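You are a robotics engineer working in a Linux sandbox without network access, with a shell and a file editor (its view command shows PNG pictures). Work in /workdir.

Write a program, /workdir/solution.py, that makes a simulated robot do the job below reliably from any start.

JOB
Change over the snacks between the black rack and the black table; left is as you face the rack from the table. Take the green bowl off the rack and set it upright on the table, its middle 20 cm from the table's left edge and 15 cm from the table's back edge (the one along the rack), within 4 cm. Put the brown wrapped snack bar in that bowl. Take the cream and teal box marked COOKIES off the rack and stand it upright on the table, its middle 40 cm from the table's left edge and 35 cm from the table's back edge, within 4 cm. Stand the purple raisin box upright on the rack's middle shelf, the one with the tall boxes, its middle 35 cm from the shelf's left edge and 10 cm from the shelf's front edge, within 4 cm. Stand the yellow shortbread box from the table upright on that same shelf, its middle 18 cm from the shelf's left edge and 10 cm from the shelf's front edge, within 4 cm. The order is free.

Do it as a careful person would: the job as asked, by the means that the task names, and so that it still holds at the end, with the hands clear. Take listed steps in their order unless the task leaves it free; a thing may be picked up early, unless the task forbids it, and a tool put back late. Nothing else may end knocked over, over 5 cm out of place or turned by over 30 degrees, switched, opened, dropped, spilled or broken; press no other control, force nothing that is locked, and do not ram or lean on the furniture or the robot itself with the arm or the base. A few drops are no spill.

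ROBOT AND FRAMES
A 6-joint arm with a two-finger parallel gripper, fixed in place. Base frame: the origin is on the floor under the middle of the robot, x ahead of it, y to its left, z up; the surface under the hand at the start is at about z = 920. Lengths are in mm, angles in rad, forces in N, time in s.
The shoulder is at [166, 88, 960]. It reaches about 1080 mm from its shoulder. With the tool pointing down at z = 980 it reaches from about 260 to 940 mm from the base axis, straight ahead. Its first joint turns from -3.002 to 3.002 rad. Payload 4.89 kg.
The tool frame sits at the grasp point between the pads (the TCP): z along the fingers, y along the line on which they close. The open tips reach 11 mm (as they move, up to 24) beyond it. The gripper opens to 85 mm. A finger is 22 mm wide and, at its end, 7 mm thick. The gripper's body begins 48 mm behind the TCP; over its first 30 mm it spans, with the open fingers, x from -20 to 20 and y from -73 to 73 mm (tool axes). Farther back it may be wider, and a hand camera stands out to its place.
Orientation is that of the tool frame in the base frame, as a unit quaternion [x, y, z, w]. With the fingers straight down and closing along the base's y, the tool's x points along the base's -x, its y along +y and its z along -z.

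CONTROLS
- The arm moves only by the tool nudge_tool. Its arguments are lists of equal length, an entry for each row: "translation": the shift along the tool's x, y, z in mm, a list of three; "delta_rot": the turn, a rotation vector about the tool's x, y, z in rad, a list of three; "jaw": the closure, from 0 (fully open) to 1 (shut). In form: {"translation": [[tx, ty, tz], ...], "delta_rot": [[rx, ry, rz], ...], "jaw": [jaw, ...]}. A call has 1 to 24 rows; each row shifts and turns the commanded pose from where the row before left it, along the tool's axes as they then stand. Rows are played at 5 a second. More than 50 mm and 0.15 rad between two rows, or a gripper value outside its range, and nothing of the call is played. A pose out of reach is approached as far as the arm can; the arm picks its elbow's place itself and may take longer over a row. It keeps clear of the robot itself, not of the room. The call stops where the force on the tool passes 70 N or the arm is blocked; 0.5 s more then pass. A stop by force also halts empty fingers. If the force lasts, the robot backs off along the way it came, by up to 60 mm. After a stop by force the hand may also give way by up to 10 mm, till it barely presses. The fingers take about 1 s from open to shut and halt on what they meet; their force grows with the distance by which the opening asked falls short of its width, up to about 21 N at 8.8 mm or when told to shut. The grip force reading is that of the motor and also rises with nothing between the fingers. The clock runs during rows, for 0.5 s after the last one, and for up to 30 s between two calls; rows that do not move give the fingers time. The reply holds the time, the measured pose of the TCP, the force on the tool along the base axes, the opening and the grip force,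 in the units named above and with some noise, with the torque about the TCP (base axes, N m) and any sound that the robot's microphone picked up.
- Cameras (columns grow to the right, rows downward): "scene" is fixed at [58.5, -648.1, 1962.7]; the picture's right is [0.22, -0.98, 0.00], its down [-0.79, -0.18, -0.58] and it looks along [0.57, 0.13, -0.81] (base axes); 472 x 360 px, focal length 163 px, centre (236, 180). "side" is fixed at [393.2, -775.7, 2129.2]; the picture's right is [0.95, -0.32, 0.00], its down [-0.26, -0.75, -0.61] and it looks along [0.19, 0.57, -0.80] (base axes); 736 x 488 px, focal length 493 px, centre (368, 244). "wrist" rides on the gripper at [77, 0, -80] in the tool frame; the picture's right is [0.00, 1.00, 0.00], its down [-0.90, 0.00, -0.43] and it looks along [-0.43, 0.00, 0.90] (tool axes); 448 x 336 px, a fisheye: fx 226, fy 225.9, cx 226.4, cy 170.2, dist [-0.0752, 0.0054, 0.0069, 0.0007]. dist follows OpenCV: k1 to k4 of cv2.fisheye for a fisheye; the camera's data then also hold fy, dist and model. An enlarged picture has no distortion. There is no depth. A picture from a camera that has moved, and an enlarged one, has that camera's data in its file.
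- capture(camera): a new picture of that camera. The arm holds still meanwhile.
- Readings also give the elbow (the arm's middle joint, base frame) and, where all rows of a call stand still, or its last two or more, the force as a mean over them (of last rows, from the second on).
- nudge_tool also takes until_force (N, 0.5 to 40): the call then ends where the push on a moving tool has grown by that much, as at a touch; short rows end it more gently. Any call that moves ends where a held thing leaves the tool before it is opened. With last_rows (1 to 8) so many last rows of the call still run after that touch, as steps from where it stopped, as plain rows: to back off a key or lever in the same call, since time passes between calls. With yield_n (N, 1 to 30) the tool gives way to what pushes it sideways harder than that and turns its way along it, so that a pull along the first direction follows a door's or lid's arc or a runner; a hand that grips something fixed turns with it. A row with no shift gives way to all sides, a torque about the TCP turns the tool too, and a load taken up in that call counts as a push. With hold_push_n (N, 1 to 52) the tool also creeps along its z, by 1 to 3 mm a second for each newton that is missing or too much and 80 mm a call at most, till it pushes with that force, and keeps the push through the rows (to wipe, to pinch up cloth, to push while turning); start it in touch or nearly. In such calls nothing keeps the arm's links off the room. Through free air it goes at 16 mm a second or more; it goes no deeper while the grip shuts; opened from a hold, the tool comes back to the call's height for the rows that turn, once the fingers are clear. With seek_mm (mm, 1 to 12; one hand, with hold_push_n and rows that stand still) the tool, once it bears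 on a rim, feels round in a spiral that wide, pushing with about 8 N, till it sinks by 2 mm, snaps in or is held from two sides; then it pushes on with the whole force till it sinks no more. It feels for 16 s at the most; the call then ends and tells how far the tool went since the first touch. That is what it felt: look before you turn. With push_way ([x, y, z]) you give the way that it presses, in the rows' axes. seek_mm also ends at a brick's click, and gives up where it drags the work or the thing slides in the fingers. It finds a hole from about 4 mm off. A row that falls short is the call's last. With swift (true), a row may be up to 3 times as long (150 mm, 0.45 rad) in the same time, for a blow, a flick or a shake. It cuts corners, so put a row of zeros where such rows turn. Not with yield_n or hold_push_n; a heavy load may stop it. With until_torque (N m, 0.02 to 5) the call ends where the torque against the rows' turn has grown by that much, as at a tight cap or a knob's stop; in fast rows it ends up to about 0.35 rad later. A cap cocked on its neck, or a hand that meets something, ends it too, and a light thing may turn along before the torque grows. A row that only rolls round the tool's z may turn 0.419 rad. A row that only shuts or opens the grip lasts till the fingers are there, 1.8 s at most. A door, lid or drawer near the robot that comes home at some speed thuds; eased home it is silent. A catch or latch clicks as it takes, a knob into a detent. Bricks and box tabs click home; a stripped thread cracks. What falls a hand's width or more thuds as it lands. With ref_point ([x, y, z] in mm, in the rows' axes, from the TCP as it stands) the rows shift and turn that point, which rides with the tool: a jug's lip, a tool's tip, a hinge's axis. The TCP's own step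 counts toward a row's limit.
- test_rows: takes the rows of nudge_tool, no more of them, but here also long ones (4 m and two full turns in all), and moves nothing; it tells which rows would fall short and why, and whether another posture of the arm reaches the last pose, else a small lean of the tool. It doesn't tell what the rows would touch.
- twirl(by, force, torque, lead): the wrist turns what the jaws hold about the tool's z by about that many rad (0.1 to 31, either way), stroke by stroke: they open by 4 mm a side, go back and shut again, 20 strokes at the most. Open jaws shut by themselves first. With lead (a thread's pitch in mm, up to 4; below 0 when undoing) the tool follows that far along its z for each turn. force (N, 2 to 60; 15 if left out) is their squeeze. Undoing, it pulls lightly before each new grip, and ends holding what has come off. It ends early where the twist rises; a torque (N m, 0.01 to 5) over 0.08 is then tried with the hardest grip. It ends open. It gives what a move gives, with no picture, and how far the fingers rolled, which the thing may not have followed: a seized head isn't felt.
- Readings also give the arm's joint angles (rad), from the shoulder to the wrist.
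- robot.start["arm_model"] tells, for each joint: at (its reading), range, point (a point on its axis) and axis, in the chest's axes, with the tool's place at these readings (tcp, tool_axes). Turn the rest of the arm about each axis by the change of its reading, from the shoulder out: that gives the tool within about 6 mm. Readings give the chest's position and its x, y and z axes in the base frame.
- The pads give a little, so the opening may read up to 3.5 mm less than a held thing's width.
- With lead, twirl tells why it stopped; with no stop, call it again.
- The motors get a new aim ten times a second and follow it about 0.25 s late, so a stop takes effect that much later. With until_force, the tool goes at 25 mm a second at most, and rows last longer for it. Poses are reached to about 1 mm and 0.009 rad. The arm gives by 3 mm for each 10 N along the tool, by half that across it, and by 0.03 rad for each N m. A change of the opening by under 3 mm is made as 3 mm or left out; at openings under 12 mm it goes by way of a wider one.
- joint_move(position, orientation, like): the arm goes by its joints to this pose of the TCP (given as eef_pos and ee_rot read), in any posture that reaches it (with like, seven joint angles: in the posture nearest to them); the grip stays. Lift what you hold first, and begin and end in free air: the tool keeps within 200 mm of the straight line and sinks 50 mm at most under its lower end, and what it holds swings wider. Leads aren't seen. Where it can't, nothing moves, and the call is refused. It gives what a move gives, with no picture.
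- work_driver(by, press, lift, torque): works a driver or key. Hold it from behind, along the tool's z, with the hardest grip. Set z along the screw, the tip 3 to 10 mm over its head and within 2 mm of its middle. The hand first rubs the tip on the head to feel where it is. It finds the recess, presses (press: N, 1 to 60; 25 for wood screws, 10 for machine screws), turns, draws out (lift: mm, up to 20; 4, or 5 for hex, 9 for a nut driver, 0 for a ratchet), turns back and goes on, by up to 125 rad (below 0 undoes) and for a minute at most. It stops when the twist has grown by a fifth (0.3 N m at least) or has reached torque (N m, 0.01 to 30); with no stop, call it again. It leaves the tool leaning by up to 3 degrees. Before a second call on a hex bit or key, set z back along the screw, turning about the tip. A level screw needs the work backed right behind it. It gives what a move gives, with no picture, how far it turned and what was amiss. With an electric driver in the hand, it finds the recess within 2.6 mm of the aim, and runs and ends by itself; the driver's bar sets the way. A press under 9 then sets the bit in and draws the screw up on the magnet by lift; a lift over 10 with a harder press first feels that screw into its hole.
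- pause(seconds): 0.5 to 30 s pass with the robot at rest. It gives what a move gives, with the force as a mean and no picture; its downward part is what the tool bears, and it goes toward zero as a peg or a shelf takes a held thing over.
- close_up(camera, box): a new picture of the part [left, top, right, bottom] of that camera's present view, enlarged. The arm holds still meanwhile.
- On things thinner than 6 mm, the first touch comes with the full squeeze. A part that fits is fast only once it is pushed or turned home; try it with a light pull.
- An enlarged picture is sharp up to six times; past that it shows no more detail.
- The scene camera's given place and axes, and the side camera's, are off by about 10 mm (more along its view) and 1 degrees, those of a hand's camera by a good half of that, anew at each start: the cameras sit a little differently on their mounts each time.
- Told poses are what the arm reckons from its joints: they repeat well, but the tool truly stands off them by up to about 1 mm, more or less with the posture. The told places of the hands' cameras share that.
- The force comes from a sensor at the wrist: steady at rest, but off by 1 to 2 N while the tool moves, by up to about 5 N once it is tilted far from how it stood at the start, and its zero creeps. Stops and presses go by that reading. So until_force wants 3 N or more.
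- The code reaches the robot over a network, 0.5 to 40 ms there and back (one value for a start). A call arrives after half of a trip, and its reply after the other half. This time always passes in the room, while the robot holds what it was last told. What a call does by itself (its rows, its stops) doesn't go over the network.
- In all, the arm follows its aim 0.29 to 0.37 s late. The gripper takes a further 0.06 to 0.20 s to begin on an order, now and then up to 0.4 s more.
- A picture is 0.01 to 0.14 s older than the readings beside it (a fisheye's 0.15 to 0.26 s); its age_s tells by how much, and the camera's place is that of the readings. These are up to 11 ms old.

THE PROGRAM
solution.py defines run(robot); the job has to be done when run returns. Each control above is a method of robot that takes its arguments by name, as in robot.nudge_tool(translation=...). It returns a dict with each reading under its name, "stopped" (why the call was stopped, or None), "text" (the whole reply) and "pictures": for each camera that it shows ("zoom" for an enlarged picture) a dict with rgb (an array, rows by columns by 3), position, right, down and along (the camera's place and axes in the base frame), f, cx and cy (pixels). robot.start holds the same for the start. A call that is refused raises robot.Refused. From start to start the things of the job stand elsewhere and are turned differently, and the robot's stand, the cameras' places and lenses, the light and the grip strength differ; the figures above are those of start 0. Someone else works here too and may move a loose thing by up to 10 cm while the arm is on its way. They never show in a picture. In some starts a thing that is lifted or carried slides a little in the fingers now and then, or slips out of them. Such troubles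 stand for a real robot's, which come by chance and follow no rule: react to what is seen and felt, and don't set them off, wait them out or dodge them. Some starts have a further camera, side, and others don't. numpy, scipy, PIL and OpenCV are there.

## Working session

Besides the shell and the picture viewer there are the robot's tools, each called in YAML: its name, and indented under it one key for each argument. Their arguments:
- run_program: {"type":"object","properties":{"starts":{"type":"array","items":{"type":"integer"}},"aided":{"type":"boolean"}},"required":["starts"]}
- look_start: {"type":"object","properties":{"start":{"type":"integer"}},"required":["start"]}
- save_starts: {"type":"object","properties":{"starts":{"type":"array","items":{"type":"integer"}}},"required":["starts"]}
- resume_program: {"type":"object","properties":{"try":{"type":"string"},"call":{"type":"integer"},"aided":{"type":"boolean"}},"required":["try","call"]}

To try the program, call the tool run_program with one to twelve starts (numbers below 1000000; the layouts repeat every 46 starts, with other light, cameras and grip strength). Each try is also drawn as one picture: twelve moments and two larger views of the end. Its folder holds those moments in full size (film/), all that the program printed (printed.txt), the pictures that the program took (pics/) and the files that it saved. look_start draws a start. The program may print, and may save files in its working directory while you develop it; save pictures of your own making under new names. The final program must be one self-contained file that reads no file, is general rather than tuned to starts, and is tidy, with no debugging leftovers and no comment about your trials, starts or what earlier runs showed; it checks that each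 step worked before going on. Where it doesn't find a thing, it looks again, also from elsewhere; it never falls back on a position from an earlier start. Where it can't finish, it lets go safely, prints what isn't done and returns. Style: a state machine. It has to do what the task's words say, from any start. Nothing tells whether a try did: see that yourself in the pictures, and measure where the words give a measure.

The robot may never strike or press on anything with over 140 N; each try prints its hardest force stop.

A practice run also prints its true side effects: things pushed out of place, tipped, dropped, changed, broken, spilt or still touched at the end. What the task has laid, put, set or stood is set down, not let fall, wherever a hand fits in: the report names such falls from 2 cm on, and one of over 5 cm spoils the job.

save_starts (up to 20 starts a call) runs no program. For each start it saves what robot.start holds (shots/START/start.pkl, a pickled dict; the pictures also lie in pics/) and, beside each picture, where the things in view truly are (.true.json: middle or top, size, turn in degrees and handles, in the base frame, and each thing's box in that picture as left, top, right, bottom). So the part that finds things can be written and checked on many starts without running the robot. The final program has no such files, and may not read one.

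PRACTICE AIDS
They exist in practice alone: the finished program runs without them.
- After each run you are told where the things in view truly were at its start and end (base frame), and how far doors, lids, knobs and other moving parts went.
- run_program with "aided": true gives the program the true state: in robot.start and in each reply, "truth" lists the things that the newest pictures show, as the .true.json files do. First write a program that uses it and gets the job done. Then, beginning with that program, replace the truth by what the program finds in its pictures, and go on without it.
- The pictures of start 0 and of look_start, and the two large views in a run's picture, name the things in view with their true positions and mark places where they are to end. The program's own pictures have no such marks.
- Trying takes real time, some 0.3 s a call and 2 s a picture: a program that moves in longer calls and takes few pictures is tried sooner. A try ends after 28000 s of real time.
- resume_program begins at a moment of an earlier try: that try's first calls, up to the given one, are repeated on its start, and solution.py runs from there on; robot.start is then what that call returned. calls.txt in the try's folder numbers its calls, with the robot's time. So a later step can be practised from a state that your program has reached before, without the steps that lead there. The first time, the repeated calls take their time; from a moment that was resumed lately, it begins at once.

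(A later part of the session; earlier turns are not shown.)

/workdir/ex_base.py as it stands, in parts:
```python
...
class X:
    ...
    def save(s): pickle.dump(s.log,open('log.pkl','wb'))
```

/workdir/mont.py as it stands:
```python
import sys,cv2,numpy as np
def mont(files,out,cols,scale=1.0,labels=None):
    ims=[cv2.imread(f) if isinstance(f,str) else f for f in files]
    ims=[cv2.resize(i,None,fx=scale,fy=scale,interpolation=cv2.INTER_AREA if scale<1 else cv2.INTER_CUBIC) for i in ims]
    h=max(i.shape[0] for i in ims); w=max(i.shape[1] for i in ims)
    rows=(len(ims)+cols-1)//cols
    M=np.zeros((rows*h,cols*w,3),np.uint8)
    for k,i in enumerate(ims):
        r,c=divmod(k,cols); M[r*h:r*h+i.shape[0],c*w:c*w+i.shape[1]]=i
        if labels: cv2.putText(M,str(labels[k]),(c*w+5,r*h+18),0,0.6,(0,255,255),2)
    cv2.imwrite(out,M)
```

resume_program:
  try: "011_start4"
  call: 152

```text
start 4: the program ran to its end; ended at 411 s after 23 calls; force stops 0; side effects: none; picture: runs/019_start4/film.png
truly, at the start (base frame, mm): bowl middle [643.0, -546.0, 1290.0], turned 139.0 degrees; black table top [-14.0, -1017.0, 920.0], turned -90.0 degrees; cookie box middle [576.0, -779.0, 1327.0], turned 38.0 degrees; raisin box middle [53.0, -528.0, 987.0], turned -22.0 degrees; rack's box shelf top [749.0, -633.0, 1265.0], turned -90.0 degrees; shortbread box middle [127.0, -827.0, 957.0], turned 15.0 degrees; snack bar middle [377.0, -762.0, 931.0], turned -78.0 degrees
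truly, at the end (base frame, mm): bowl middle [248.0, -477.0, 945.0], turned -130.0 degrees; black table top [-14.0, -1017.0, 920.0], turned -90.0 degrees; cookie box middle [65.0, -679.0, 982.0], turned -180.0 degrees; raisin box middle [52.0, -528.0, 987.0], turned -22.0 degrees; rack's box shelf top [749.0, -633.0, 1265.0], turned -90.0 degrees; shortbread box middle [541.0, -379.0, 1302.0], turned -180.0 degrees; snack bar middle [377.0, -762.0, 931.0], turned -78.0 degrees; camera power brick middle [-105.0, -365.0, 935.0], turned -90.0 degrees; camera low-voltage lead middle [-13.0, -308.0, 913.0]
60 60.4 0.1  | 45 45.2 0.0  | 39 39.1 0.1  | 39 39.1 0.0  | 35.8 38.0 0.0 stopped  | 35.8 34.8 0.2  | 35.8 34.8 0.1  | 32.6 33.2 5.0  | 32.6 33.2 5.1  | 32.6 33.2 4.7  | 45 45.2 0.0  | 30.5 32.5 11.1  | 30.5 32.5 11.0  | 45 45.2 0.0  | 30.5 32.5 10.3  | 30.5 32.5 10.7  | 45 45.2 0.0  | 30.5 31.9 11.0  | 30.5 31.9 11.3  | 45 45.2 0.0  | 30.5 31.9 8.4  | 30.5 31.9 8.8  | 60 60.0 0.1  |
```

```bash
cd /workdir; cat > solution.py <<'E'
def run(robot):
    def go(o,n=3):
        r=robot.nudge_tool(translation=[[0,0,0]]*n,delta_rot=[[0,0,0]]*n,jaw=[1-o/85]*n)
        print(o,r['opening'],r['grasp_force'],(r['stopped'] or '')[:8],end=' | ')
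        return r
    for o in (60,45,39,39,35.8,35.8,35.8,32.6,32.6,32.6,27.8,27.8): r=go(o)
    for i in range(3): go(27.8,24)
    go(60)
E
```

```text
(no output)
```

resume_program:
  try: "011_start4"
  call: 152

```text
start 4: the program ran to its end; ended at 409 s after 16 calls; force stops 0; side effects: raisin box broken; picture: runs/020_start4/film.png
truly, at the start (base frame, mm): bowl middle [643.0, -546.0, 1290.0], turned 139.0 degrees; black table top [-14.0, -1017.0, 920.0], turned -90.0 degrees; cookie box middle [576.0, -779.0, 1327.0], turned 38.0 degrees; raisin box middle [53.0, -528.0, 987.0], turned -22.0 degrees; rack's box shelf top [749.0, -633.0, 1265.0], turned -90.0 degrees; shortbread box middle [127.0, -827.0, 957.0], turned 15.0 degrees; snack bar middle [377.0, -762.0, 931.0], turned -78.0 degrees
truly, at the end (base frame, mm): bowl middle [248.0, -477.0, 945.0], turned -130.0 degrees; black table top [-14.0, -1017.0, 920.0], turned -90.0 degrees; cookie box middle [65.0, -679.0, 982.0], turned -180.0 degrees; raisin box middle [53.0, -528.0, 987.0], turned -22.0 degrees; rack's box shelf top [749.0, -633.0, 1265.0], turned -90.0 degrees; shortbread box middle [541.0, -379.0, 1302.0], turned -180.0 degrees; snack bar middle [377.0, -762.0, 931.0], turned -78.0 degrees; camera power brick middle [-105.0, -365.0, 935.0], turned -90.0 degrees; camera low-voltage lead middle [-13.0, -308.0, 913.0]
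60 60.4 0.1  | 45 45.2 0.0  | 39 39.1 0.1  | 39 39.1 0.0  | 35.8 38.0 0.0 stopped  | 35.8 34.8 0.2  | 35.8 34.8 0.1  | 32.6 33.2 5.0  | 32.6 33.2 5.1  | 32.6 33.2 4.7  | 27.8 30.0 10.5  | 27.8 30.0 10.9  | 27.8 30.0 11.0  | 27.8 30.0 11.0  | 27.8 30.0 10.7  | 60 59.7 0.1  |
```

```bash
cd /workdir; cat > solution.py <<'E'
def run(robot):
    def go(o,n=3):
        r=robot.nudge_tool(translation=[[0,0,0]]*n,delta_rot=[[0,0,0]]*n,jaw=[1-o/85]*n)
        print(o,r['opening'],r['grasp_force'],(r['stopped'] or '')[:8],end=' | ')
        return r
    for o in (60,45,39,39,35.8,35.8,35.8,32.6,32.6,32.6,45,32.6,32.6,45,33.2,33.2,45,32,32,45,33.8,33.8,45,30.5,30.5,60): r=go(o)
E
```

```text
(no output)
```

resume_program:
  try: "011_start4"
  call: 152

```text
start 4: the program ran to its end; ended at 413 s after 26 calls; force stops 0; side effects: raisin box broken; picture: runs/021_start4/film.png
truly, at the start (base frame, mm): bowl middle [643.0, -546.0, 1290.0], turned 139.0 degrees; black table top [-14.0, -1017.0, 920.0], turned -90.0 degrees; cookie box middle [576.0, -779.0, 1327.0], turned 38.0 degrees; raisin box middle [53.0, -528.0, 987.0], turned -22.0 degrees; rack's box shelf top [749.0, -633.0, 1265.0], turned -90.0 degrees; shortbread box middle [127.0, -827.0, 957.0], turned 15.0 degrees; snack bar middle [377.0, -762.0, 931.0], turned -78.0 degrees
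truly, at the end (base frame, mm): bowl middle [248.0, -477.0, 945.0], turned -130.0 degrees; black table top [-14.0, -1017.0, 920.0], turned -90.0 degrees; cookie box middle [65.0, -679.0, 982.0], turned -180.0 degrees; raisin box middle [53.0, -528.0, 987.0], turned -22.0 degrees; rack's box shelf top [749.0, -633.0, 1265.0], turned -90.0 degrees; shortbread box middle [541.0, -379.0, 1302.0], turned -180.0 degrees; snack bar middle [377.0, -762.0, 931.0], turned -78.0 degrees; camera power brick middle [-105.0, -365.0, 935.0], turned -90.0 degrees; camera low-voltage lead middle [-13.0, -308.0, 913.0]
60 60.4 0.1  | 45 45.2 0.0  | 39 39.1 0.1  | 39 39.1 0.0  | 35.8 38.0 0.0 stopped  | 35.8 34.8 0.2  | 35.8 34.8 0.1  | 32.6 33.2 5.0  | 32.6 33.2 5.1  | 32.6 33.2 4.7  | 45 45.2 0.0  | 32.6 38.4 0.7 stopped  | 32.6 32.9 0.1  | 45 44.8 0.0  | 33.2 32.9 0.2  | 33.2 32.9 0.0  | 45 44.8 0.0  | 32 31.9 0.2  | 32 31.9 0.5  | 45 45.2 0.0  | 33.8 34.0 0.1  | 33.8 34.0 0.0  | 45 45.2 0.1  | 30.5 33.6 1.4 stopped  | 30.5 30.8 0.0  | 60 60.8 0.1  |
```

```bash
cd /workdir; cat > solution.py <<'E'
def run(robot):
    def go(o,n=3,p=True):
        t=T[0]
        r=robot.nudge_tool(translation=[[0,0,0]]*n,delta_rot=[[0,0,0]]*n,jaw=[1-o/85]*n); T[0]=r['t']
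        if p: print(o,r['opening'],r['grasp_force'],(r['stopped'] or '')[:16],'%.1fs'%(r['t']-t),end=' | ')
        return r
    T=[0]
    go(60)
    for i in range(8):
        r=go(30.5)
        if r['stopped']: go(30.5)
        go(48,p=False)
E
```

```text
(no output)
```

resume_program:
  try: "011_start4"
  call: 152

```text
start 4: the program ran to its end; ended at 406 s after 17 calls; force stops 0; side effects: none; picture: runs/022_start4/film.png
truly, at the start (base frame, mm): bowl middle [643.0, -546.0, 1290.0], turned 139.0 degrees; black table top [-14.0, -1017.0, 920.0], turned -90.0 degrees; cookie box middle [576.0, -779.0, 1327.0], turned 38.0 degrees; raisin box middle [53.0, -528.0, 987.0], turned -22.0 degrees; rack's box shelf top [749.0, -633.0, 1265.0], turned -90.0 degrees; shortbread box middle [127.0, -827.0, 957.0], turned 15.0 degrees; snack bar middle [377.0, -762.0, 931.0], turned -78.0 degrees
truly, at the end (base frame, mm): bowl middle [248.0, -477.0, 945.0], turned -130.0 degrees; black table top [-14.0, -1017.0, 920.0], turned -90.0 degrees; cookie box middle [65.0, -679.0, 982.0], turned -180.0 degrees; raisin box middle [53.0, -528.0, 987.0], turned -21.0 degrees; rack's box shelf top [749.0, -633.0, 1265.0], turned -90.0 degrees; shortbread box middle [541.0, -379.0, 1302.0], turned -180.0 degrees; snack bar middle [377.0, -762.0, 931.0], turned -78.0 degrees; camera power brick middle [-105.0, -365.0, 935.0], turned -90.0 degrees; camera low-voltage lead middle [-13.0, -308.0, 913.0]
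60 60.4 0.1  375.7s | 30.5 32.9 12.8  2.5s | 30.5 32.5 14.2  1.9s | 30.5 32.5 11.7  2.3s | 30.5 32.5 13.2  2.5s | 30.5 32.5 11.3  1.9s | 30.5 32.5 11.0  1.7s | 30.5 32.5 11.6  2.3s | 30.5 32.5 14.4  1.6s |
```

```bash
cd /workdir; python - <<'E'
import pickle,glob,re,numpy as np
for f in sorted(glob.glob('runs/01[01]_start*/log.pkl')):
    L=pickle.load(open(f,'rb'))
    out=[]
    for e in L[1:]:
        if e['state'] in('take','carry','set_down') and 'raisin' in e['thing']:
            r=e['reading']; out.append('%.1f/%.0f'%(r['opening'],r['grasp_force'])); h=e['hold']
    o2=[]
    for e in L[1:]:
        if e['state'] in('take','carry','set_down') and 'cookie' in e['thing']:
            r=e['reading']; o2.append('%.1f/%.0f'%(r['opening'],r['grasp_force']))
    c=-h[1].T@h[0]
    print(f[9:16],out,'tcp in box',c.round(),'z axis',h[1][2].round(2),'| cookie',o2)
E
```

```text
start0/ ['36.8/15', '36.8/14', '36.8/14'] tcp in box [19. -1. 47.] z axis [-0.93  0.   -0.36] | cookie ['35.2/18', '35.2/18', '35.2/18', '34.7/17']
start1/ ['33.6/18', '33.6/17', '33.6/18'] tcp in box [18. -0. 47.] z axis [-0.87  0.   -0.5 ] | cookie ['32.8/20', '32.8/19', '33.2/20', '35.6/18', '35.6/18', '35.6/18']
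start13 ['35.5/16', '35.5/17', '35.5/17'] tcp in box [-20.   1.  47.] z axis [ 0.93 -0.   -0.36] | cookie ['33.3/16', '33.3/16', '33.7/20', '33.7/19', '33.7/20']
start17 ['35.1/14', '35.1/14', '35.1/14'] tcp in box [19.  0. 47.] z axis [-0.95  0.   -0.31] | cookie ['33.3/14', '33.3/15', '33.3/15', '33.3/16', '33.3/15', '33.3/15']
start2/ ['35.6/17', '35.6/17', '35.6/16'] tcp in box [19. -1. 46.] z axis [-0.93  0.   -0.36] | cookie ['36.8/18', '36.8/18', '36.8/18']
start26 ['35.2/16', '35.2/15', '35.2/15'] tcp in box [-19.  -1.  47.] z axis [ 0.97  0.   -0.26] | cookie ['33.1/15', '33.1/16', '33.1/15']
start27 ['33.6/20', '33.6/19', '33.6/19'] tcp in box [21. -1. 48.] z axis [-0.87 -0.   -0.5 ] | cookie ['39.6/19', '37.6/14', '34.4/8', '32.8/19', '32.8/19', '32.8/19']
start35 ['34.0/14', '34.0/13', '34.0/13'] tcp in box [-25.  -0.  48.] z axis [ 0.95 -0.   -0.31] | cookie ['33.7/13', '33.7/12', '33.7/12']
start36 ['36.1/19', '36.1/18', '35.6/18'] tcp in box [-19.  -0.  47.] z axis [ 0.93 -0.   -0.36] | cookie ['36.4/16', '36.1/14', '34.7/7', '33.3/18', '33.3/18', '33.3/18']
start4/ ['29.3/21', '29.3/21', '29.3/20'] tcp in box [20.  1. 46.] z axis [-0.89  0.   -0.45] | cookie ['33.2/18', '33.2/17', '33.2/18', '33.2/17', '33.2/18']
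start43 ['38.7/14', '38.7/14', '38.7/14'] tcp in box [19. -0. 46.] z axis [-0.87  0.   -0.5 ] | cookie ['33.3/15', '33.3/14', '33.3/15', '33.3/15', '33.3/16', '33.3/15']
start45 ['34.0/11', '34.0/11', '34.0/10'] tcp in box [19.  0. 47.] z axis [-0.87 -0.   -0.5 ] | cookie ['36.8/17', '36.8/16', '36.8/16']
start7/ ['34.4/12', '34.4/12', '34.4/12'] tcp in box [-19.  -0.  47.] z axis [ 0.87  0.   -0.5 ] | cookie ['35.3/24', '35.3/24', '34.7/23']
start9/ ['33.1/16', '33.1/16', '33.1/16'] tcp in box [27. -0. 47.] z axis [-0.87  0.   -0.5 ] | cookie ['33.6/14', '33.1/15', '33.1/14']
```

```bash
cd /workdir; python - <<'E'
import pickle,glob,re,numpy as np
from PIL import Image
ims=[]
for s in ['011_start43','010_start0','011_start36','011_start9','011_start4','011_start27']:
    L=pickle.load(open(f'runs/{s}/log.pkl','rb'))
    for e in L[1:]:
        if e['state'] in('set_down',) and 'raisin' in e['thing']:
            print(s,e['alltruth']['raisin box'],e['reading']['opening']); ims.append(Image.fromarray((255*(e['pic']['rgb']/255.)**0.55).astype('uint8')).crop((130,160,330,336)).resize((500,440),Image.BICUBIC))
W=Image.new('RGB',(1500,880))
for i,m in enumerate(ims): W.paste(m,(500*(i%3),440*(i//3)))
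W.save('v/a.png')
E
```

```text
011_start43 {'name': 'raisin box', 'centre': [768.0, -8.0, 1358.0], 'size': [98.0, 36.0, 135.0], 'yaw': -165.0, 'tilt': 0, 'foot_top_z': [1290.0, 1426.0]} 38.7
010_start0 {'name': 'raisin box', 'centre': [769.0, -6.0, 1357.0], 'size': [98.0, 36.0, 135.0], 'yaw': -135.0, 'tilt': 1, 'foot_top_z': [1290.0, 1425.0]} 36.8
011_start36 {'name': 'raisin box', 'centre': [599.0, 638.0, 1357.0], 'size': [98.0, 36.0, 135.0], 'yaw': 90.0, 'tilt': 0, 'foot_top_z': [1289.0, 1424.0]} 35.6
011_start9 {'name': 'raisin box', 'centre': [735.0, -113.0, 1357.0], 'size': [98.0, 36.0, 135.0], 'yaw': -145.0, 'tilt': 0, 'foot_top_z': [1289.0, 1425.0]} 33.1
011_start4 {'name': 'raisin box', 'centre': [540.0, -549.0, 1352.0], 'size': [98.0, 36.0, 135.0], 'yaw': 180.0, 'tilt': 1, 'foot_top_z': [1283.0, 1421.0]} 29.3
011_start27 {'name': 'raisin box', 'centre': [804.0, 102.0, 1358.0], 'size': [98.0, 36.0, 135.0], 'yaw': -126.0, 'tilt': 0, 'foot_top_z': [1291.0, 1426.0]} 33.6
```

View /workdir/v/a.png

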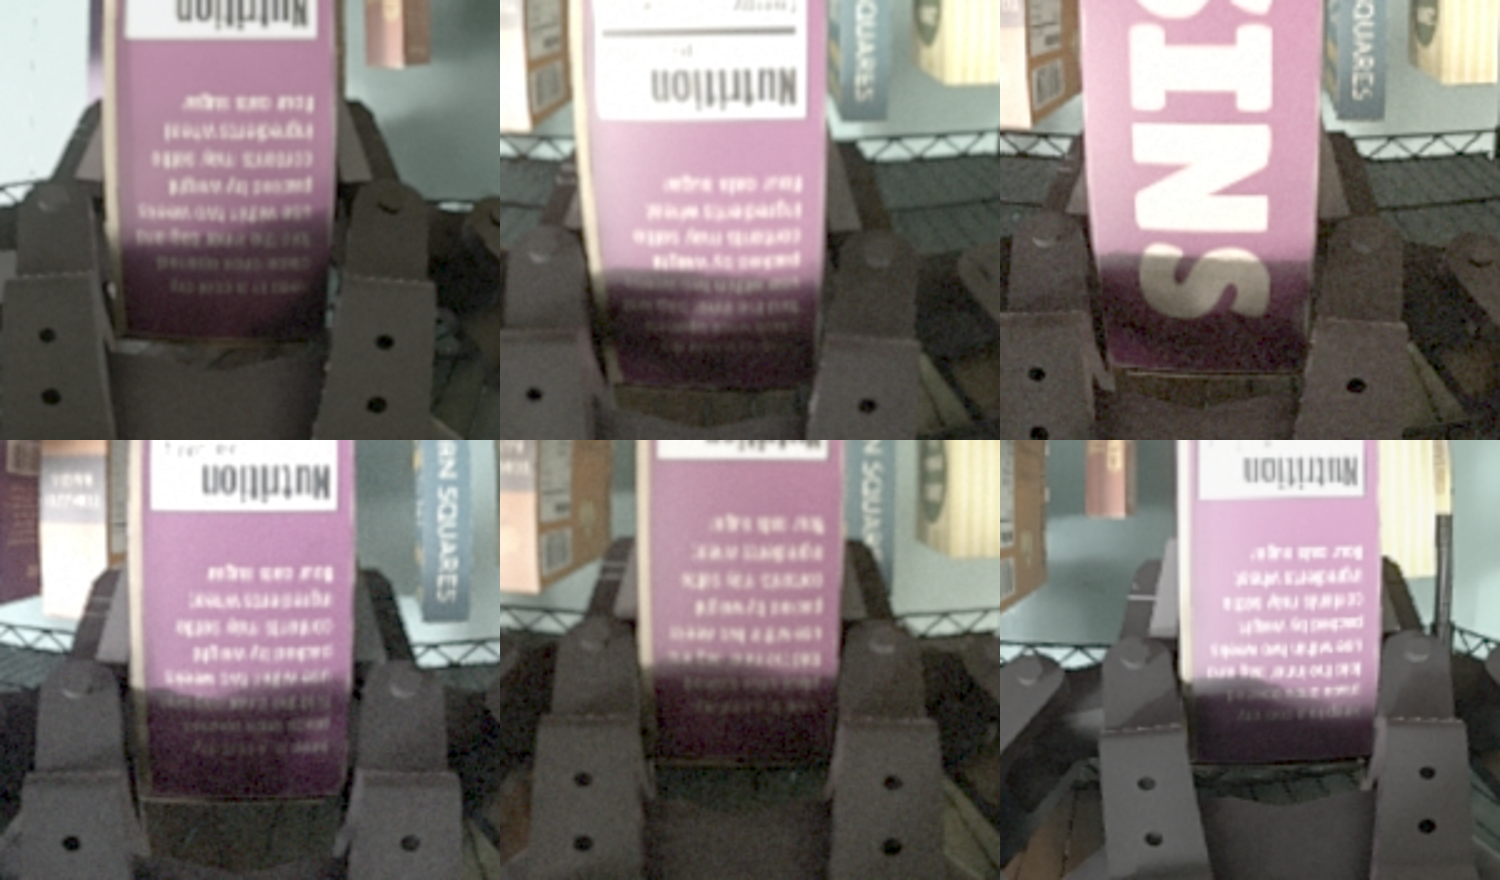

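```bash
cd /workdir; python - <<'E'
import pickle,glob,re,numpy as np
rows=[]
S={'cookie box':(162,37,124),'raisin box':(98,36,135),'shortbread box':(150,45,75)}
for f in sorted(glob.glob('runs/01[01]_start*/log.pkl')):
    L=pickle.load(open(f,'rb'))
    for e in L[1:]:
        if e['state'] in('carry',) and e['thing'] in S:
            r=e['reading']; p,R=e['hold']; s=np.array(S[e['thing']])
            X,Z=np.meshgrid(np.linspace(-.5,.5,120),np.linspace(-.5,.5,120)); P=np.stack([X.ravel(),0*X.ravel(),Z.ravel()],1)*s@R.T+p
            rows.append((round(P[np.abs(P[:,0])<18,2].min()),round(P[np.abs(P[:,0])<11,2].min()),round(r['opening']+0.1*r['grasp_force']-s[1],1),e['thing'][:3],round(r['grasp_force'])))
print(sorted(rows))
E
```

```text
[(-40, -32, np.float64(0.4), 'coo', 18), (-39, -36, np.float64(1.6), 'coo', 18), (-39, -31, np.float64(0.7), 'coo', 24), (-38, -36, np.float64(1.4), 'coo', 16), (-38, -32, np.float64(1.2), 'sho', 18), (-37, -32, np.float64(-1.4), 'coo', 19), (-36, -36, np.float64(-4.6), 'rai', 21), (-36, -36, np.float64(-0.9), 'rai', 11), (-36, -36, np.float64(-0.7), 'rai', 17), (-36, -36, np.float64(-0.4), 'rai', 12), (-36, -36, np.float64(1.2), 'rai', 17), (-36, -36, np.float64(1.3), 'rai', 17), (-36, -36, np.float64(1.9), 'rai', 18), (-36, -36, np.float64(2.2), 'rai', 14), (-36, -36, np.float64(4.1), 'rai', 14), (-36, -34, np.float64(0.0), 'coo', 18), (-36, -34, np.float64(0.0), 'coo', 18), (-36, -29, np.float64(-1.9), 'coo', 18), (-36, -29, np.float64(-1.7), 'sho', 17), (-36, -28, np.float64(-2.0), 'coo', 18), (-35, -34, np.float64(0.7), 'rai', 15), (-35, -28, np.float64(-2.5), 'sho', 14), (-35, -28, np.float64(-2.3), 'coo', 19), (-35, -28, np.float64(-1.6), 'sho', 17), (-34, -34, np.float64(-2.4), 'coo', 16), (-34, -34, np.float64(-0.5), 'rai',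 19), (-34, -34, np.float64(0.6), 'rai', 14), (-34, -27, np.float64(-2.3), 'sho', 15), (-34, -27, np.float64(-2.2), 'coo', 15), (-34, -27, np.float64(-2.2), 'coo', 16), (-34, -27, np.float64(-2.2), 'sho', 17), (-33, -26, np.float64(-3.2), 'sho', 18), (-33, -26, np.float64(-3.1), 'sho', 19), (-33, -26, np.float64(-2.8), 'sho', 18), (-33, -26, np.float64(-1.1), 'sho', 18), (-33, -25, np.float64(-2.8), 'sho', 13), (-32, -25, np.float64(-2.8), 'sho', 19), (-30, -30, np.float64(-2.1), 'coo', 16), (-30, -30, np.float64(-1.3), 'rai', 16), (-30, -30, np.float64(-0.7), 'rai', 13), (-30, -23, np.float64(-3.4), 'sho', 20), (-29, -23, np.float64(-3.0), 'sho', 13), (-28, -27, np.float64(-2.1), 'coo', 12), (-26, -24, np.float64(-2.3), 'coo', 19), (-25, -23, np.float64(-2.2), 'coo', 15), (-22, -19, np.float64(-2.3), 'coo', 14), (-20, -17, np.float64(-2.4), 'coo', 15), (-6, -5, np.float64(-2.1), 'coo', 17), (-5, -4, np.float64(2.0), 'coo', 14), (5, 6, np.float64(0.5), 'coo', 14)]
```

```bash
cd /workdir; cat > solution.py <<'E'
def run(robot):
    def go(o,n=3,p=True):
        r=robot.nudge_tool(translation=[[0,0,0]]*n,delta_rot=[[0,0,0]]*n,jaw=[1-o/85]*n)
        if p or r['stopped']: print(o,r['opening'],r['grasp_force'],(r['stopped'] or '')[:8],end=' | ')
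        return r
    go(60)
    for i in range(8):
        go(38.5-0.3*i,p=False)
        r=go(30.8)
        if r['stopped']: go(30.8)
        go(48,p=False)
E
```

```text
(no output)
```

resume_program:
  try: "011_start4"
  call: 152

```text
start 4: the program ran to its end; ended at 417 s after 25 calls; force stops 0; side effects: none; picture: runs/023_start4/film.png
truly, at the start (base frame, mm): bowl middle [643.0, -546.0, 1290.0], turned 139.0 degrees; black table top [-14.0, -1017.0, 920.0], turned -90.0 degrees; cookie box middle [576.0, -779.0, 1327.0], turned 38.0 degrees; raisin box middle [53.0, -528.0, 987.0], turned -22.0 degrees; rack's box shelf top [749.0, -633.0, 1265.0], turned -90.0 degrees; shortbread box middle [127.0, -827.0, 957.0], turned 15.0 degrees; snack bar middle [377.0, -762.0, 931.0], turned -78.0 degrees
truly, at the end (base frame, mm): bowl middle [248.0, -477.0, 945.0], turned -130.0 degrees; black table top [-14.0, -1017.0, 920.0], turned -90.0 degrees; cookie box middle [65.0, -679.0, 982.0], turned -180.0 degrees; raisin box middle [53.0, -528.0, 987.0], turned -22.0 degrees; rack's box shelf top [749.0, -633.0, 1265.0], turned -90.0 degrees; shortbread box middle [541.0, -379.0, 1302.0], turned -180.0 degrees; snack bar middle [377.0, -762.0, 931.0], turned -78.0 degrees; camera power brick middle [-105.0, -365.0, 935.0], turned -90.0 degrees; camera low-voltage lead middle [-13.0, -308.0, 913.0]
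60 60.4 0.1  | 30.8 32.9 13.2  | 30.8 32.9 12.8  | 30.8 32.9 11.5  | 30.8 32.9 11.5  | 30.8 32.9 10.9  | 30.8 32.9 11.1  | 30.8 32.9 11.0  | 30.8 32.9 11.1  |
```

```bash
cd /workdir; python - <<'E'
import pickle,glob,re,numpy as np
for f in sorted(glob.glob('runs/01[01]_start*/log.pkl')):
    L=pickle.load(open(f,'rb'))
    o={}
    for e in L[1:]:
        if e['state'] in('take','carry','set_down') and e['thing'] in('green bowl','snack bar'):
            r=e['reading']; o.setdefault(e['thing'][-4:],[]).append('%.1f/%.0f'%(r['opening'],r['grasp_force'])+(' t%d'%e['alltruth']['bowl']['tilt'] if 'bowl' in e['thing'] else ''))
    d=re.findall(r'green bowl az\S+ (dip\d+)',open(f.replace('log.pkl','printed.txt')).read())
    print(f[9:16],d,o)
E
```

```text
start0/ ['dip62', 'dip62'] {'bowl': ['3.2/17 t1', '3.2/17 t1', '3.2/17 t1'], ' bar': ['33.6/12', '33.6/12', '33.6/12']}
start1/ ['dip42', 'dip55', 'dip55'] {'bowl': ['5.2/15 t20', '5.2/15 t20', '5.6/3 t2', '5.6/3 t2', '2.8/10 t2'], ' bar': ['33.6/8', '33.6/8', '33.6/8']}
start13 ['dip62'] {'bowl': ['5.2/38 t0', '5.2/38 t1', '4.1/36 t3'], ' bar': ['33.7/13', '33.7/13', '33.7/13']}
start17 ['dip59'] {'bowl': ['5.2/43 t4', '5.2/43 t4', '5.2/43 t0'], ' bar': ['33.5/12', '33.5/11', '33.5/11']}
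start2/ ['dip62'] {'bowl': ['4.8/41 t1', '4.8/41 t1', '4.8/40 t1'], ' bar': ['33.6/16', '33.6/15', '33.6/15']}
start26 ['dip45'] {'bowl': ['4.0/5 t16', '4.0/5 t16', '4.0/5 t1'], ' bar': ['33.5/16', '33.5/16', '33.5/16']}
start27 ['dip42', 'dip31', 'dip31'] {'bowl': ['8.4/3 t23', '8.4/4 t23', '8.8/4 t11'], ' bar': ['33.6/12', '33.6/12', '33.6/11']}
start35 ['dip52'] {'bowl': ['5.2/11 t10', '5.2/11 t10', '5.2/11 t0'], ' bar': ['33.7/8', '33.7/8', '33.7/8']}
start36 ['dip59'] {'bowl': ['4.5/40 t3', '4.5/40 t3', '4.5/40 t1'], ' bar': ['33.6/14', '33.6/15', '33.6/15']}
start4/ ['dip45'] {'bowl': ['3.6/37 t17', '3.6/37 t17', '2.9/36 t3'], ' bar': ['33.6/15', '33.6/16', '33.6/16']}
start43 ['dip45'] {'bowl': ['4.4/8 t15', '4.4/8 t15', '4.4/8 t2'], ' bar': ['33.5/10', '33.5/11', '33.5/11']}
start45 ['dip42'] {'bowl': ['4.8/10 t20', '4.8/11 t20', '4.4/10 t2'], ' bar': ['33.6/15', '33.6/15', '33.6/13']}
start7/ ['dip62', 'dip62'] {'bowl': ['3.6/41 t1', '3.6/41 t1', '3.6/41 t1'], ' bar': ['33.7/10', '33.7/11', '33.7/11']}
start9/ ['dip62'] {'bowl': ['5.3/34 t0', '5.3/34 t0', '5.3/34 t1'], ' bar': ['33.6/9', '33.6/9', '33.6/9']}
```

```bash
cd /workdir; python - <<'E'
import pickle,glob,re,numpy as np
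for s in ('011_start27','011_start26'):
    L=pickle.load(open(f'runs/{s}/log.pkl','rb'))
    print([(e['state'],e['reading']['t']) for e in L[1:] if e['thing']=='green bowl'][:16])
E
cut -c1-170 runs/011_start27/printed.txt | head -12; grep -n capture runs/011_start27/calls.txt | head -24 | tr '\n' ';' ; echo;  grep -n capture runs/011_start26/calls.txt | head -14 | tr '\n' ';'
```

```text
[('approach', 50.1), ('choose', 57.4), ('choose', 68.4), ('approach', 80.1), ('choose', 103.4), ('choose', 114.1), ('approach', 122.5), ('take', 134.4), ('carry', 137.4), ('set_down', 162.6), ('release', 179.1), ('release', 183.7), ('choose', 194.0), ('choose', 198.6)]
[('approach', 58.8), ('take', 69.9), ('carry', 72.5), ('set_down', 86.1), ('release', 102.8), ('release', 111.2), ('choose', 119.2), ('choose', 124.1)]
[45] green bowl az90 dip42 cam-0.0 cost29 lowFalse to [ 200. -150.  944.]
   moved green bowl [ 314.35  271.39 1290.  ] -> [ 300.21  370.39 1290.  ] dyaw -1
The green bowl is not where it was.
[68] green bowl az65 dip31 cam-0.0 cost49 lowFalse to [ 200. -150.  944.]
take: the fingers did not close on the green bowl
[114] green bowl az25 dip31 cam-0.0 cost49 lowFalse to [ 200. -150.  944.]
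   hand take green bowl rel [ -1. -45.  58.] exp [  0. -49.  48.] tilt 23 exp 30 foot 1252.0 op 8.4 gf 3.4
   hand carry green bowl rel [ -1. -44.  58.] exp [ -1. -45.  58.] tilt 23 exp 30 foot 1286.0 op 8.4 gf 4.0
   hand set_down green bowl rel [  0. -42.  62.] exp [ -1. -44.  58.] tilt 11 exp 0 foot 940.0 op 8.8 gf 4.3
   moved green bowl [ 198.88 -148.63  933.96] -> [ 196.26 -150.75  945.  ] dyaw 2
[224] shortbread box az-73 dip45 cam-0.7 cost8 lowFalse to [  99.  139. 1302.]
[297] cookie box az94 dip12 cam1.0 cost83 lowTrue to [ 300.  135. 1327.]
3:3 5.4 s capture;5:5 7.9 s capture;7:7 11.4 s capture;10:10 19.1 s capture;13:13 29.1 s capture;15:15 33.9 s capture;17:17 37.8 s capture;19:19 40.4 s capture;21:21 45.0 s capture;24:24 50.1 s capture;27:27 57.4 s capture;30:30 68.4 s capture;34:34 80.1 s capture;42:42 103.4 s capture;45:45 114.1 s capture;48:48 122.5 s capture;52:52 134.4 s capture;54:54 137.4 s capture;59:59 162.6 s capture;66:66 179.1 s capture;68:68 183.7 s capture;71:71 194.0 s capture;73:73 198.6 s capture;76:76 219.3 s capture;
3:3 5.7 s capture;5:5 8.2 s capture;7:7 13.2 s capture;10:10 22.8 s capture;12:12 28.6 s capture;15:15 38.2 s capture;18:18 46.1 s capture;20:20 48.9 s capture;22:22 53.7 s capture;25:25 58.8 s capture;29:29 69.9 s capture;31:31 72.5 s capture;35:35 86.1 s capture;42:42 102.8 s capture;
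```

```bash
cd /workdir; cat > solution.py <<'E'
def run(robot):
    def go(o,n=3,p=True):
        r=robot.nudge_tool(translation=[[0,0,0]]*n,delta_rot=[[0,0,0]]*n,jaw=[1-o/85]*n)
        b=[t for t in robot.capture(camera='wrist')['truth'] if t['name']=='bowl' and t['centre'][2]<1500]
        if p or r['stopped']: print(o,r['opening'],r['grasp_force'],(r['stopped'] or '')[:8],r['wrist_force'],b and (b[0]['tilt'],b[0]['foot_top_z'][0]),end=' | ')
        return r
    print(robot.start['opening'])
    go(0); go(0); go(4); go(0); go(20); go(0); go(0)
E
```

```text
(no output)
```

resume_program:
  try: "011_start27"
  call: 50
  aided: true

```text
start 27: the program ran to its end; ended at 137 s after 14 calls; force stops 0; side effects: green bowl is still touched; picture: runs/024_start27/film.png
truly, at the start (base frame, mm): bowl middle [930.0, 161.0, 1290.0], turned -142.0 degrees; black table top [744.0, -623.0, 920.0], turned -45.0 degrees; cookie box middle [979.0, -36.0, 1327.0], turned 101.0 degrees; raisin box middle [439.0, -193.0, 987.0], turned -17.0 degrees; rack's box shelf top [1012.0, 189.0, 1265.0], turned -45.0 degrees; shortbread box middle [710.0, -403.0, 957.0], turned 62.0 degrees; snack bar middle [687.0, -209.0, 931.0], turned -118.0 degrees
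truly, at the end (base frame, mm): bowl middle [998.0, 239.0, 1320.0], turned -141.0 degrees; black table top [744.0, -623.0, 920.0], turned -45.0 degrees; cookie box middle [979.0, -36.0, 1327.0], turned 101.0 degrees; raisin box middle [439.0, -193.0, 987.0], turned -17.0 degrees; rack's box shelf top [1012.0, 189.0, 1265.0], turned -45.0 degrees; shortbread box middle [710.0, -403.0, 957.0], turned 62.0 degrees; snack bar middle [687.0, -209.0, 931.0], turned -118.0 degrees; ginger biscuit box middle [1128.0, 338.0, 1325.0], turned 50.0 degrees; tomato cracker box middle [1171.0, 231.0, 1361.0], turned 45.0 degrees; corn cereal box middle [1040.0, 516.0, 1376.0], turned 50.0 degrees; pastry box middle [1244.0, 162.0, 1360.0], turned 45.0 degrees; mug middle [825.0, -20.0, 1614.0], turned -98.0 degrees; oat cereal box middle [1353.0, 146.0, 1364.0], turned 45.0 degrees
truly, parts that move: pastry box flap turns from 0 (shut) to 170 (open) degrees: -0 at the start, -0 to -0 on the way, -0 at the end
38.4
0 5.2 19.6  [3.0, 0.2, 2.4] (31, 1251.0) | 0 5.2 19.6  [2.8, -0.2, 2.5] (31, 1251.0) | 4 5.6 3.3  [3.1, -0.1, 2.5] (29, 1251.0) | 0 5.2 19.4  [3.0, -0.1, 2.3] (30, 1251.0) | 20 20.0 0.4  [3.5, -0.1, 2.9] (0, 1265.0) | 0 5.2 19.3  [3.0, 0.0, 2.0] (31, 1249.0) | 0 5.2 19.1  [3.2, 0.1, 2.2] (31, 1249.0) |
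```

```bash
cd /workdir
cat sl.py camlib.py cal0.py; python - <<'E'
import pickle,numpy as np
from PIL import Image
rows=[]
for s in ['010_start0','011_start4','011_start27','011_start43']:
    L=pickle.load(open(f'/workdir/runs/{s}/log.pkl','rb'))
    sc=np.array(Image.fromarray(L[0]['start']['pictures']['scene']['rgb']).resize((448,336)))
    rows.append(np.concatenate([sc]+[e['pic']['rgb'] for e in L[1:4]],1))
Image.fromarray(np.concatenate(rows)).save('/workdir/v/a.png')
E
```

```text
import sys,pickle
from mont import *
L=pickle.load(open(f'runs/{sys.argv[1]}/log.pkl','rb'))
ids=[i for i in eval(sys.argv[2]) if 0<i<len(L)]
mont([L[i]['pic']['rgb'][...,::-1].copy() for i in ids],sys.argv[3] if len(sys.argv)>3 else 'v/a.png',int(sys.argv[5]) if len(sys.argv)>5 else 5,float(sys.argv[4]) if len(sys.argv)>4 else 0.72,[f"{i} {L[i]['state']}" for i in ids])
import numpy as np, cv2, pickle
from scipy.spatial.transform import Rotation as Rot
class V:
    def __init__(s,p,dx=np.zeros(6),O=np.zeros(3),yaw=0):
        s.p=p; s.rgb=p['rgb']; s.fish=p.get('model')=='fisheye'; s.f=np.array([p['f'],p.get('fy',p['f'])]); s.c=np.array([p['cx'],p['cy']]); s.k=p.get('dist')
        Rw=Rot.from_euler('z',yaw).as_matrix()
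        s.R0=Rw.T@np.stack([p['right'],p['down'],p['along']],1); s.t0=Rw.T@(p['position']-O); s.set(dx)
    def set(s,dx):
        s.R=s.R0@Rot.from_rotvec(dx[3:]).as_matrix(); s.t=s.t0+s.R0@dx[:3]
    def proj(s,P):
        d=(np.asarray(P,float)-s.t)@s.R
        if not s.fish: return d[...,:2]/np.maximum(d[...,2:],1e-3)*s.f+s.c
        r=np.hypot(d[...,0],d[...,1])+1e-9; th=np.arctan2(r,d[...,2]); t2=th*th; k=s.k
        td=th*(1+t2*(k[0]+t2*(k[1]+t2*(k[2]+t2*k[3]))))
        return d[...,:2]*(td/r)[...,None]*s.f+s.c
    def cray(s,uv):
        m=(np.asarray(uv,float)-s.c)/s.f
        if not s.fish: d=np.concatenate([m,np.ones(m.shape[:-1]+(1,))],-1); return d/np.linalg.norm(d,axis=-1,keepdims=True)
        td=np.linalg.norm(m,axis=-1)+1e-9; th=td.copy(); k=s.k
        for _ in range(12):
            t2=th*th; th=td/(1+t2*(k[0]+t2*(k[1]+t2*(k[2]+t2*k[3]))))
        return np.concatenate([m*(np.sin(th)/td)[...,None],np.cos(th)[...,None]],-1)
    def ray(s,uv): return s.cray(uv)@s.R.T
from camlib import *
from scipy.optimize import least_squares
L=[l for r in('005','006') for l in pickle.load(open(f'runs/{r}_start0/log.pkl','rb')) if l['cam']=='wrist']
sift=cv2.SIFT_create(contrastThreshold=0.015)
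for kind in (True,False):
    Vs=[V(l['pic']) for l in L if (l['box'] is None)==kind]
    F=[sift.detectAndCompute(cv2.cvtColor(v.rgb,cv2.COLOR_RGB2GRAY),None) for v in Vs]
    M=[]
    for i in range(len(Vs)):
        for j in range(i):
            if np.linalg.norm(Vs[i].t-Vs[j].t)<30: continue
            m=[a for a,b in cv2.BFMatcher().knnMatch(F[i][1],F[j][1],2) if a.distance<0.75*b.distance]
            if not m: continue
            a=np.array([F[i][0][k.queryIdx].pt for k in m]); b=np.array([F[j][0][k.trainIdx].pt for k in m])
            k=np.linalg.norm(a-b,axis=1)>3
            M.append((i,j,a[k],b[k]))
    def res(x):
        for v in Vs: v.set(x[:6])
        out=[]
        for i,j,a,b in M:
            ra,rb=Vs[i].ray(a+x[6]),Vs[j].ray(b+x[6]); t=Vs[j].t-Vs[i].t; t=t/np.linalg.norm(t)
            na,nb=np.cross(t,ra),np.cross(t,rb)
            out.append((na*rb).sum(1)/np.sqrt((na**2).sum(1)+(nb**2).sum(1))*226)
        return np.concatenate(out+[x[6:]*100])
    x=np.zeros(7)
    for fs in (3,1,.4):
        r=least_squares(res,x,loss='cauchy',f_scale=fs,x_scale=[1,1,1,.002,.002,.002,.1]); x=r.x
    e=res(x); print(len(e),(abs(e)<0.7).sum(),x[:3].round(1),np.degrees(x[3:6]).round(2),x[6],np.median(abs(e)))
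    np.save(f'dx0_{int(kind)}.npy',x[:6])
```

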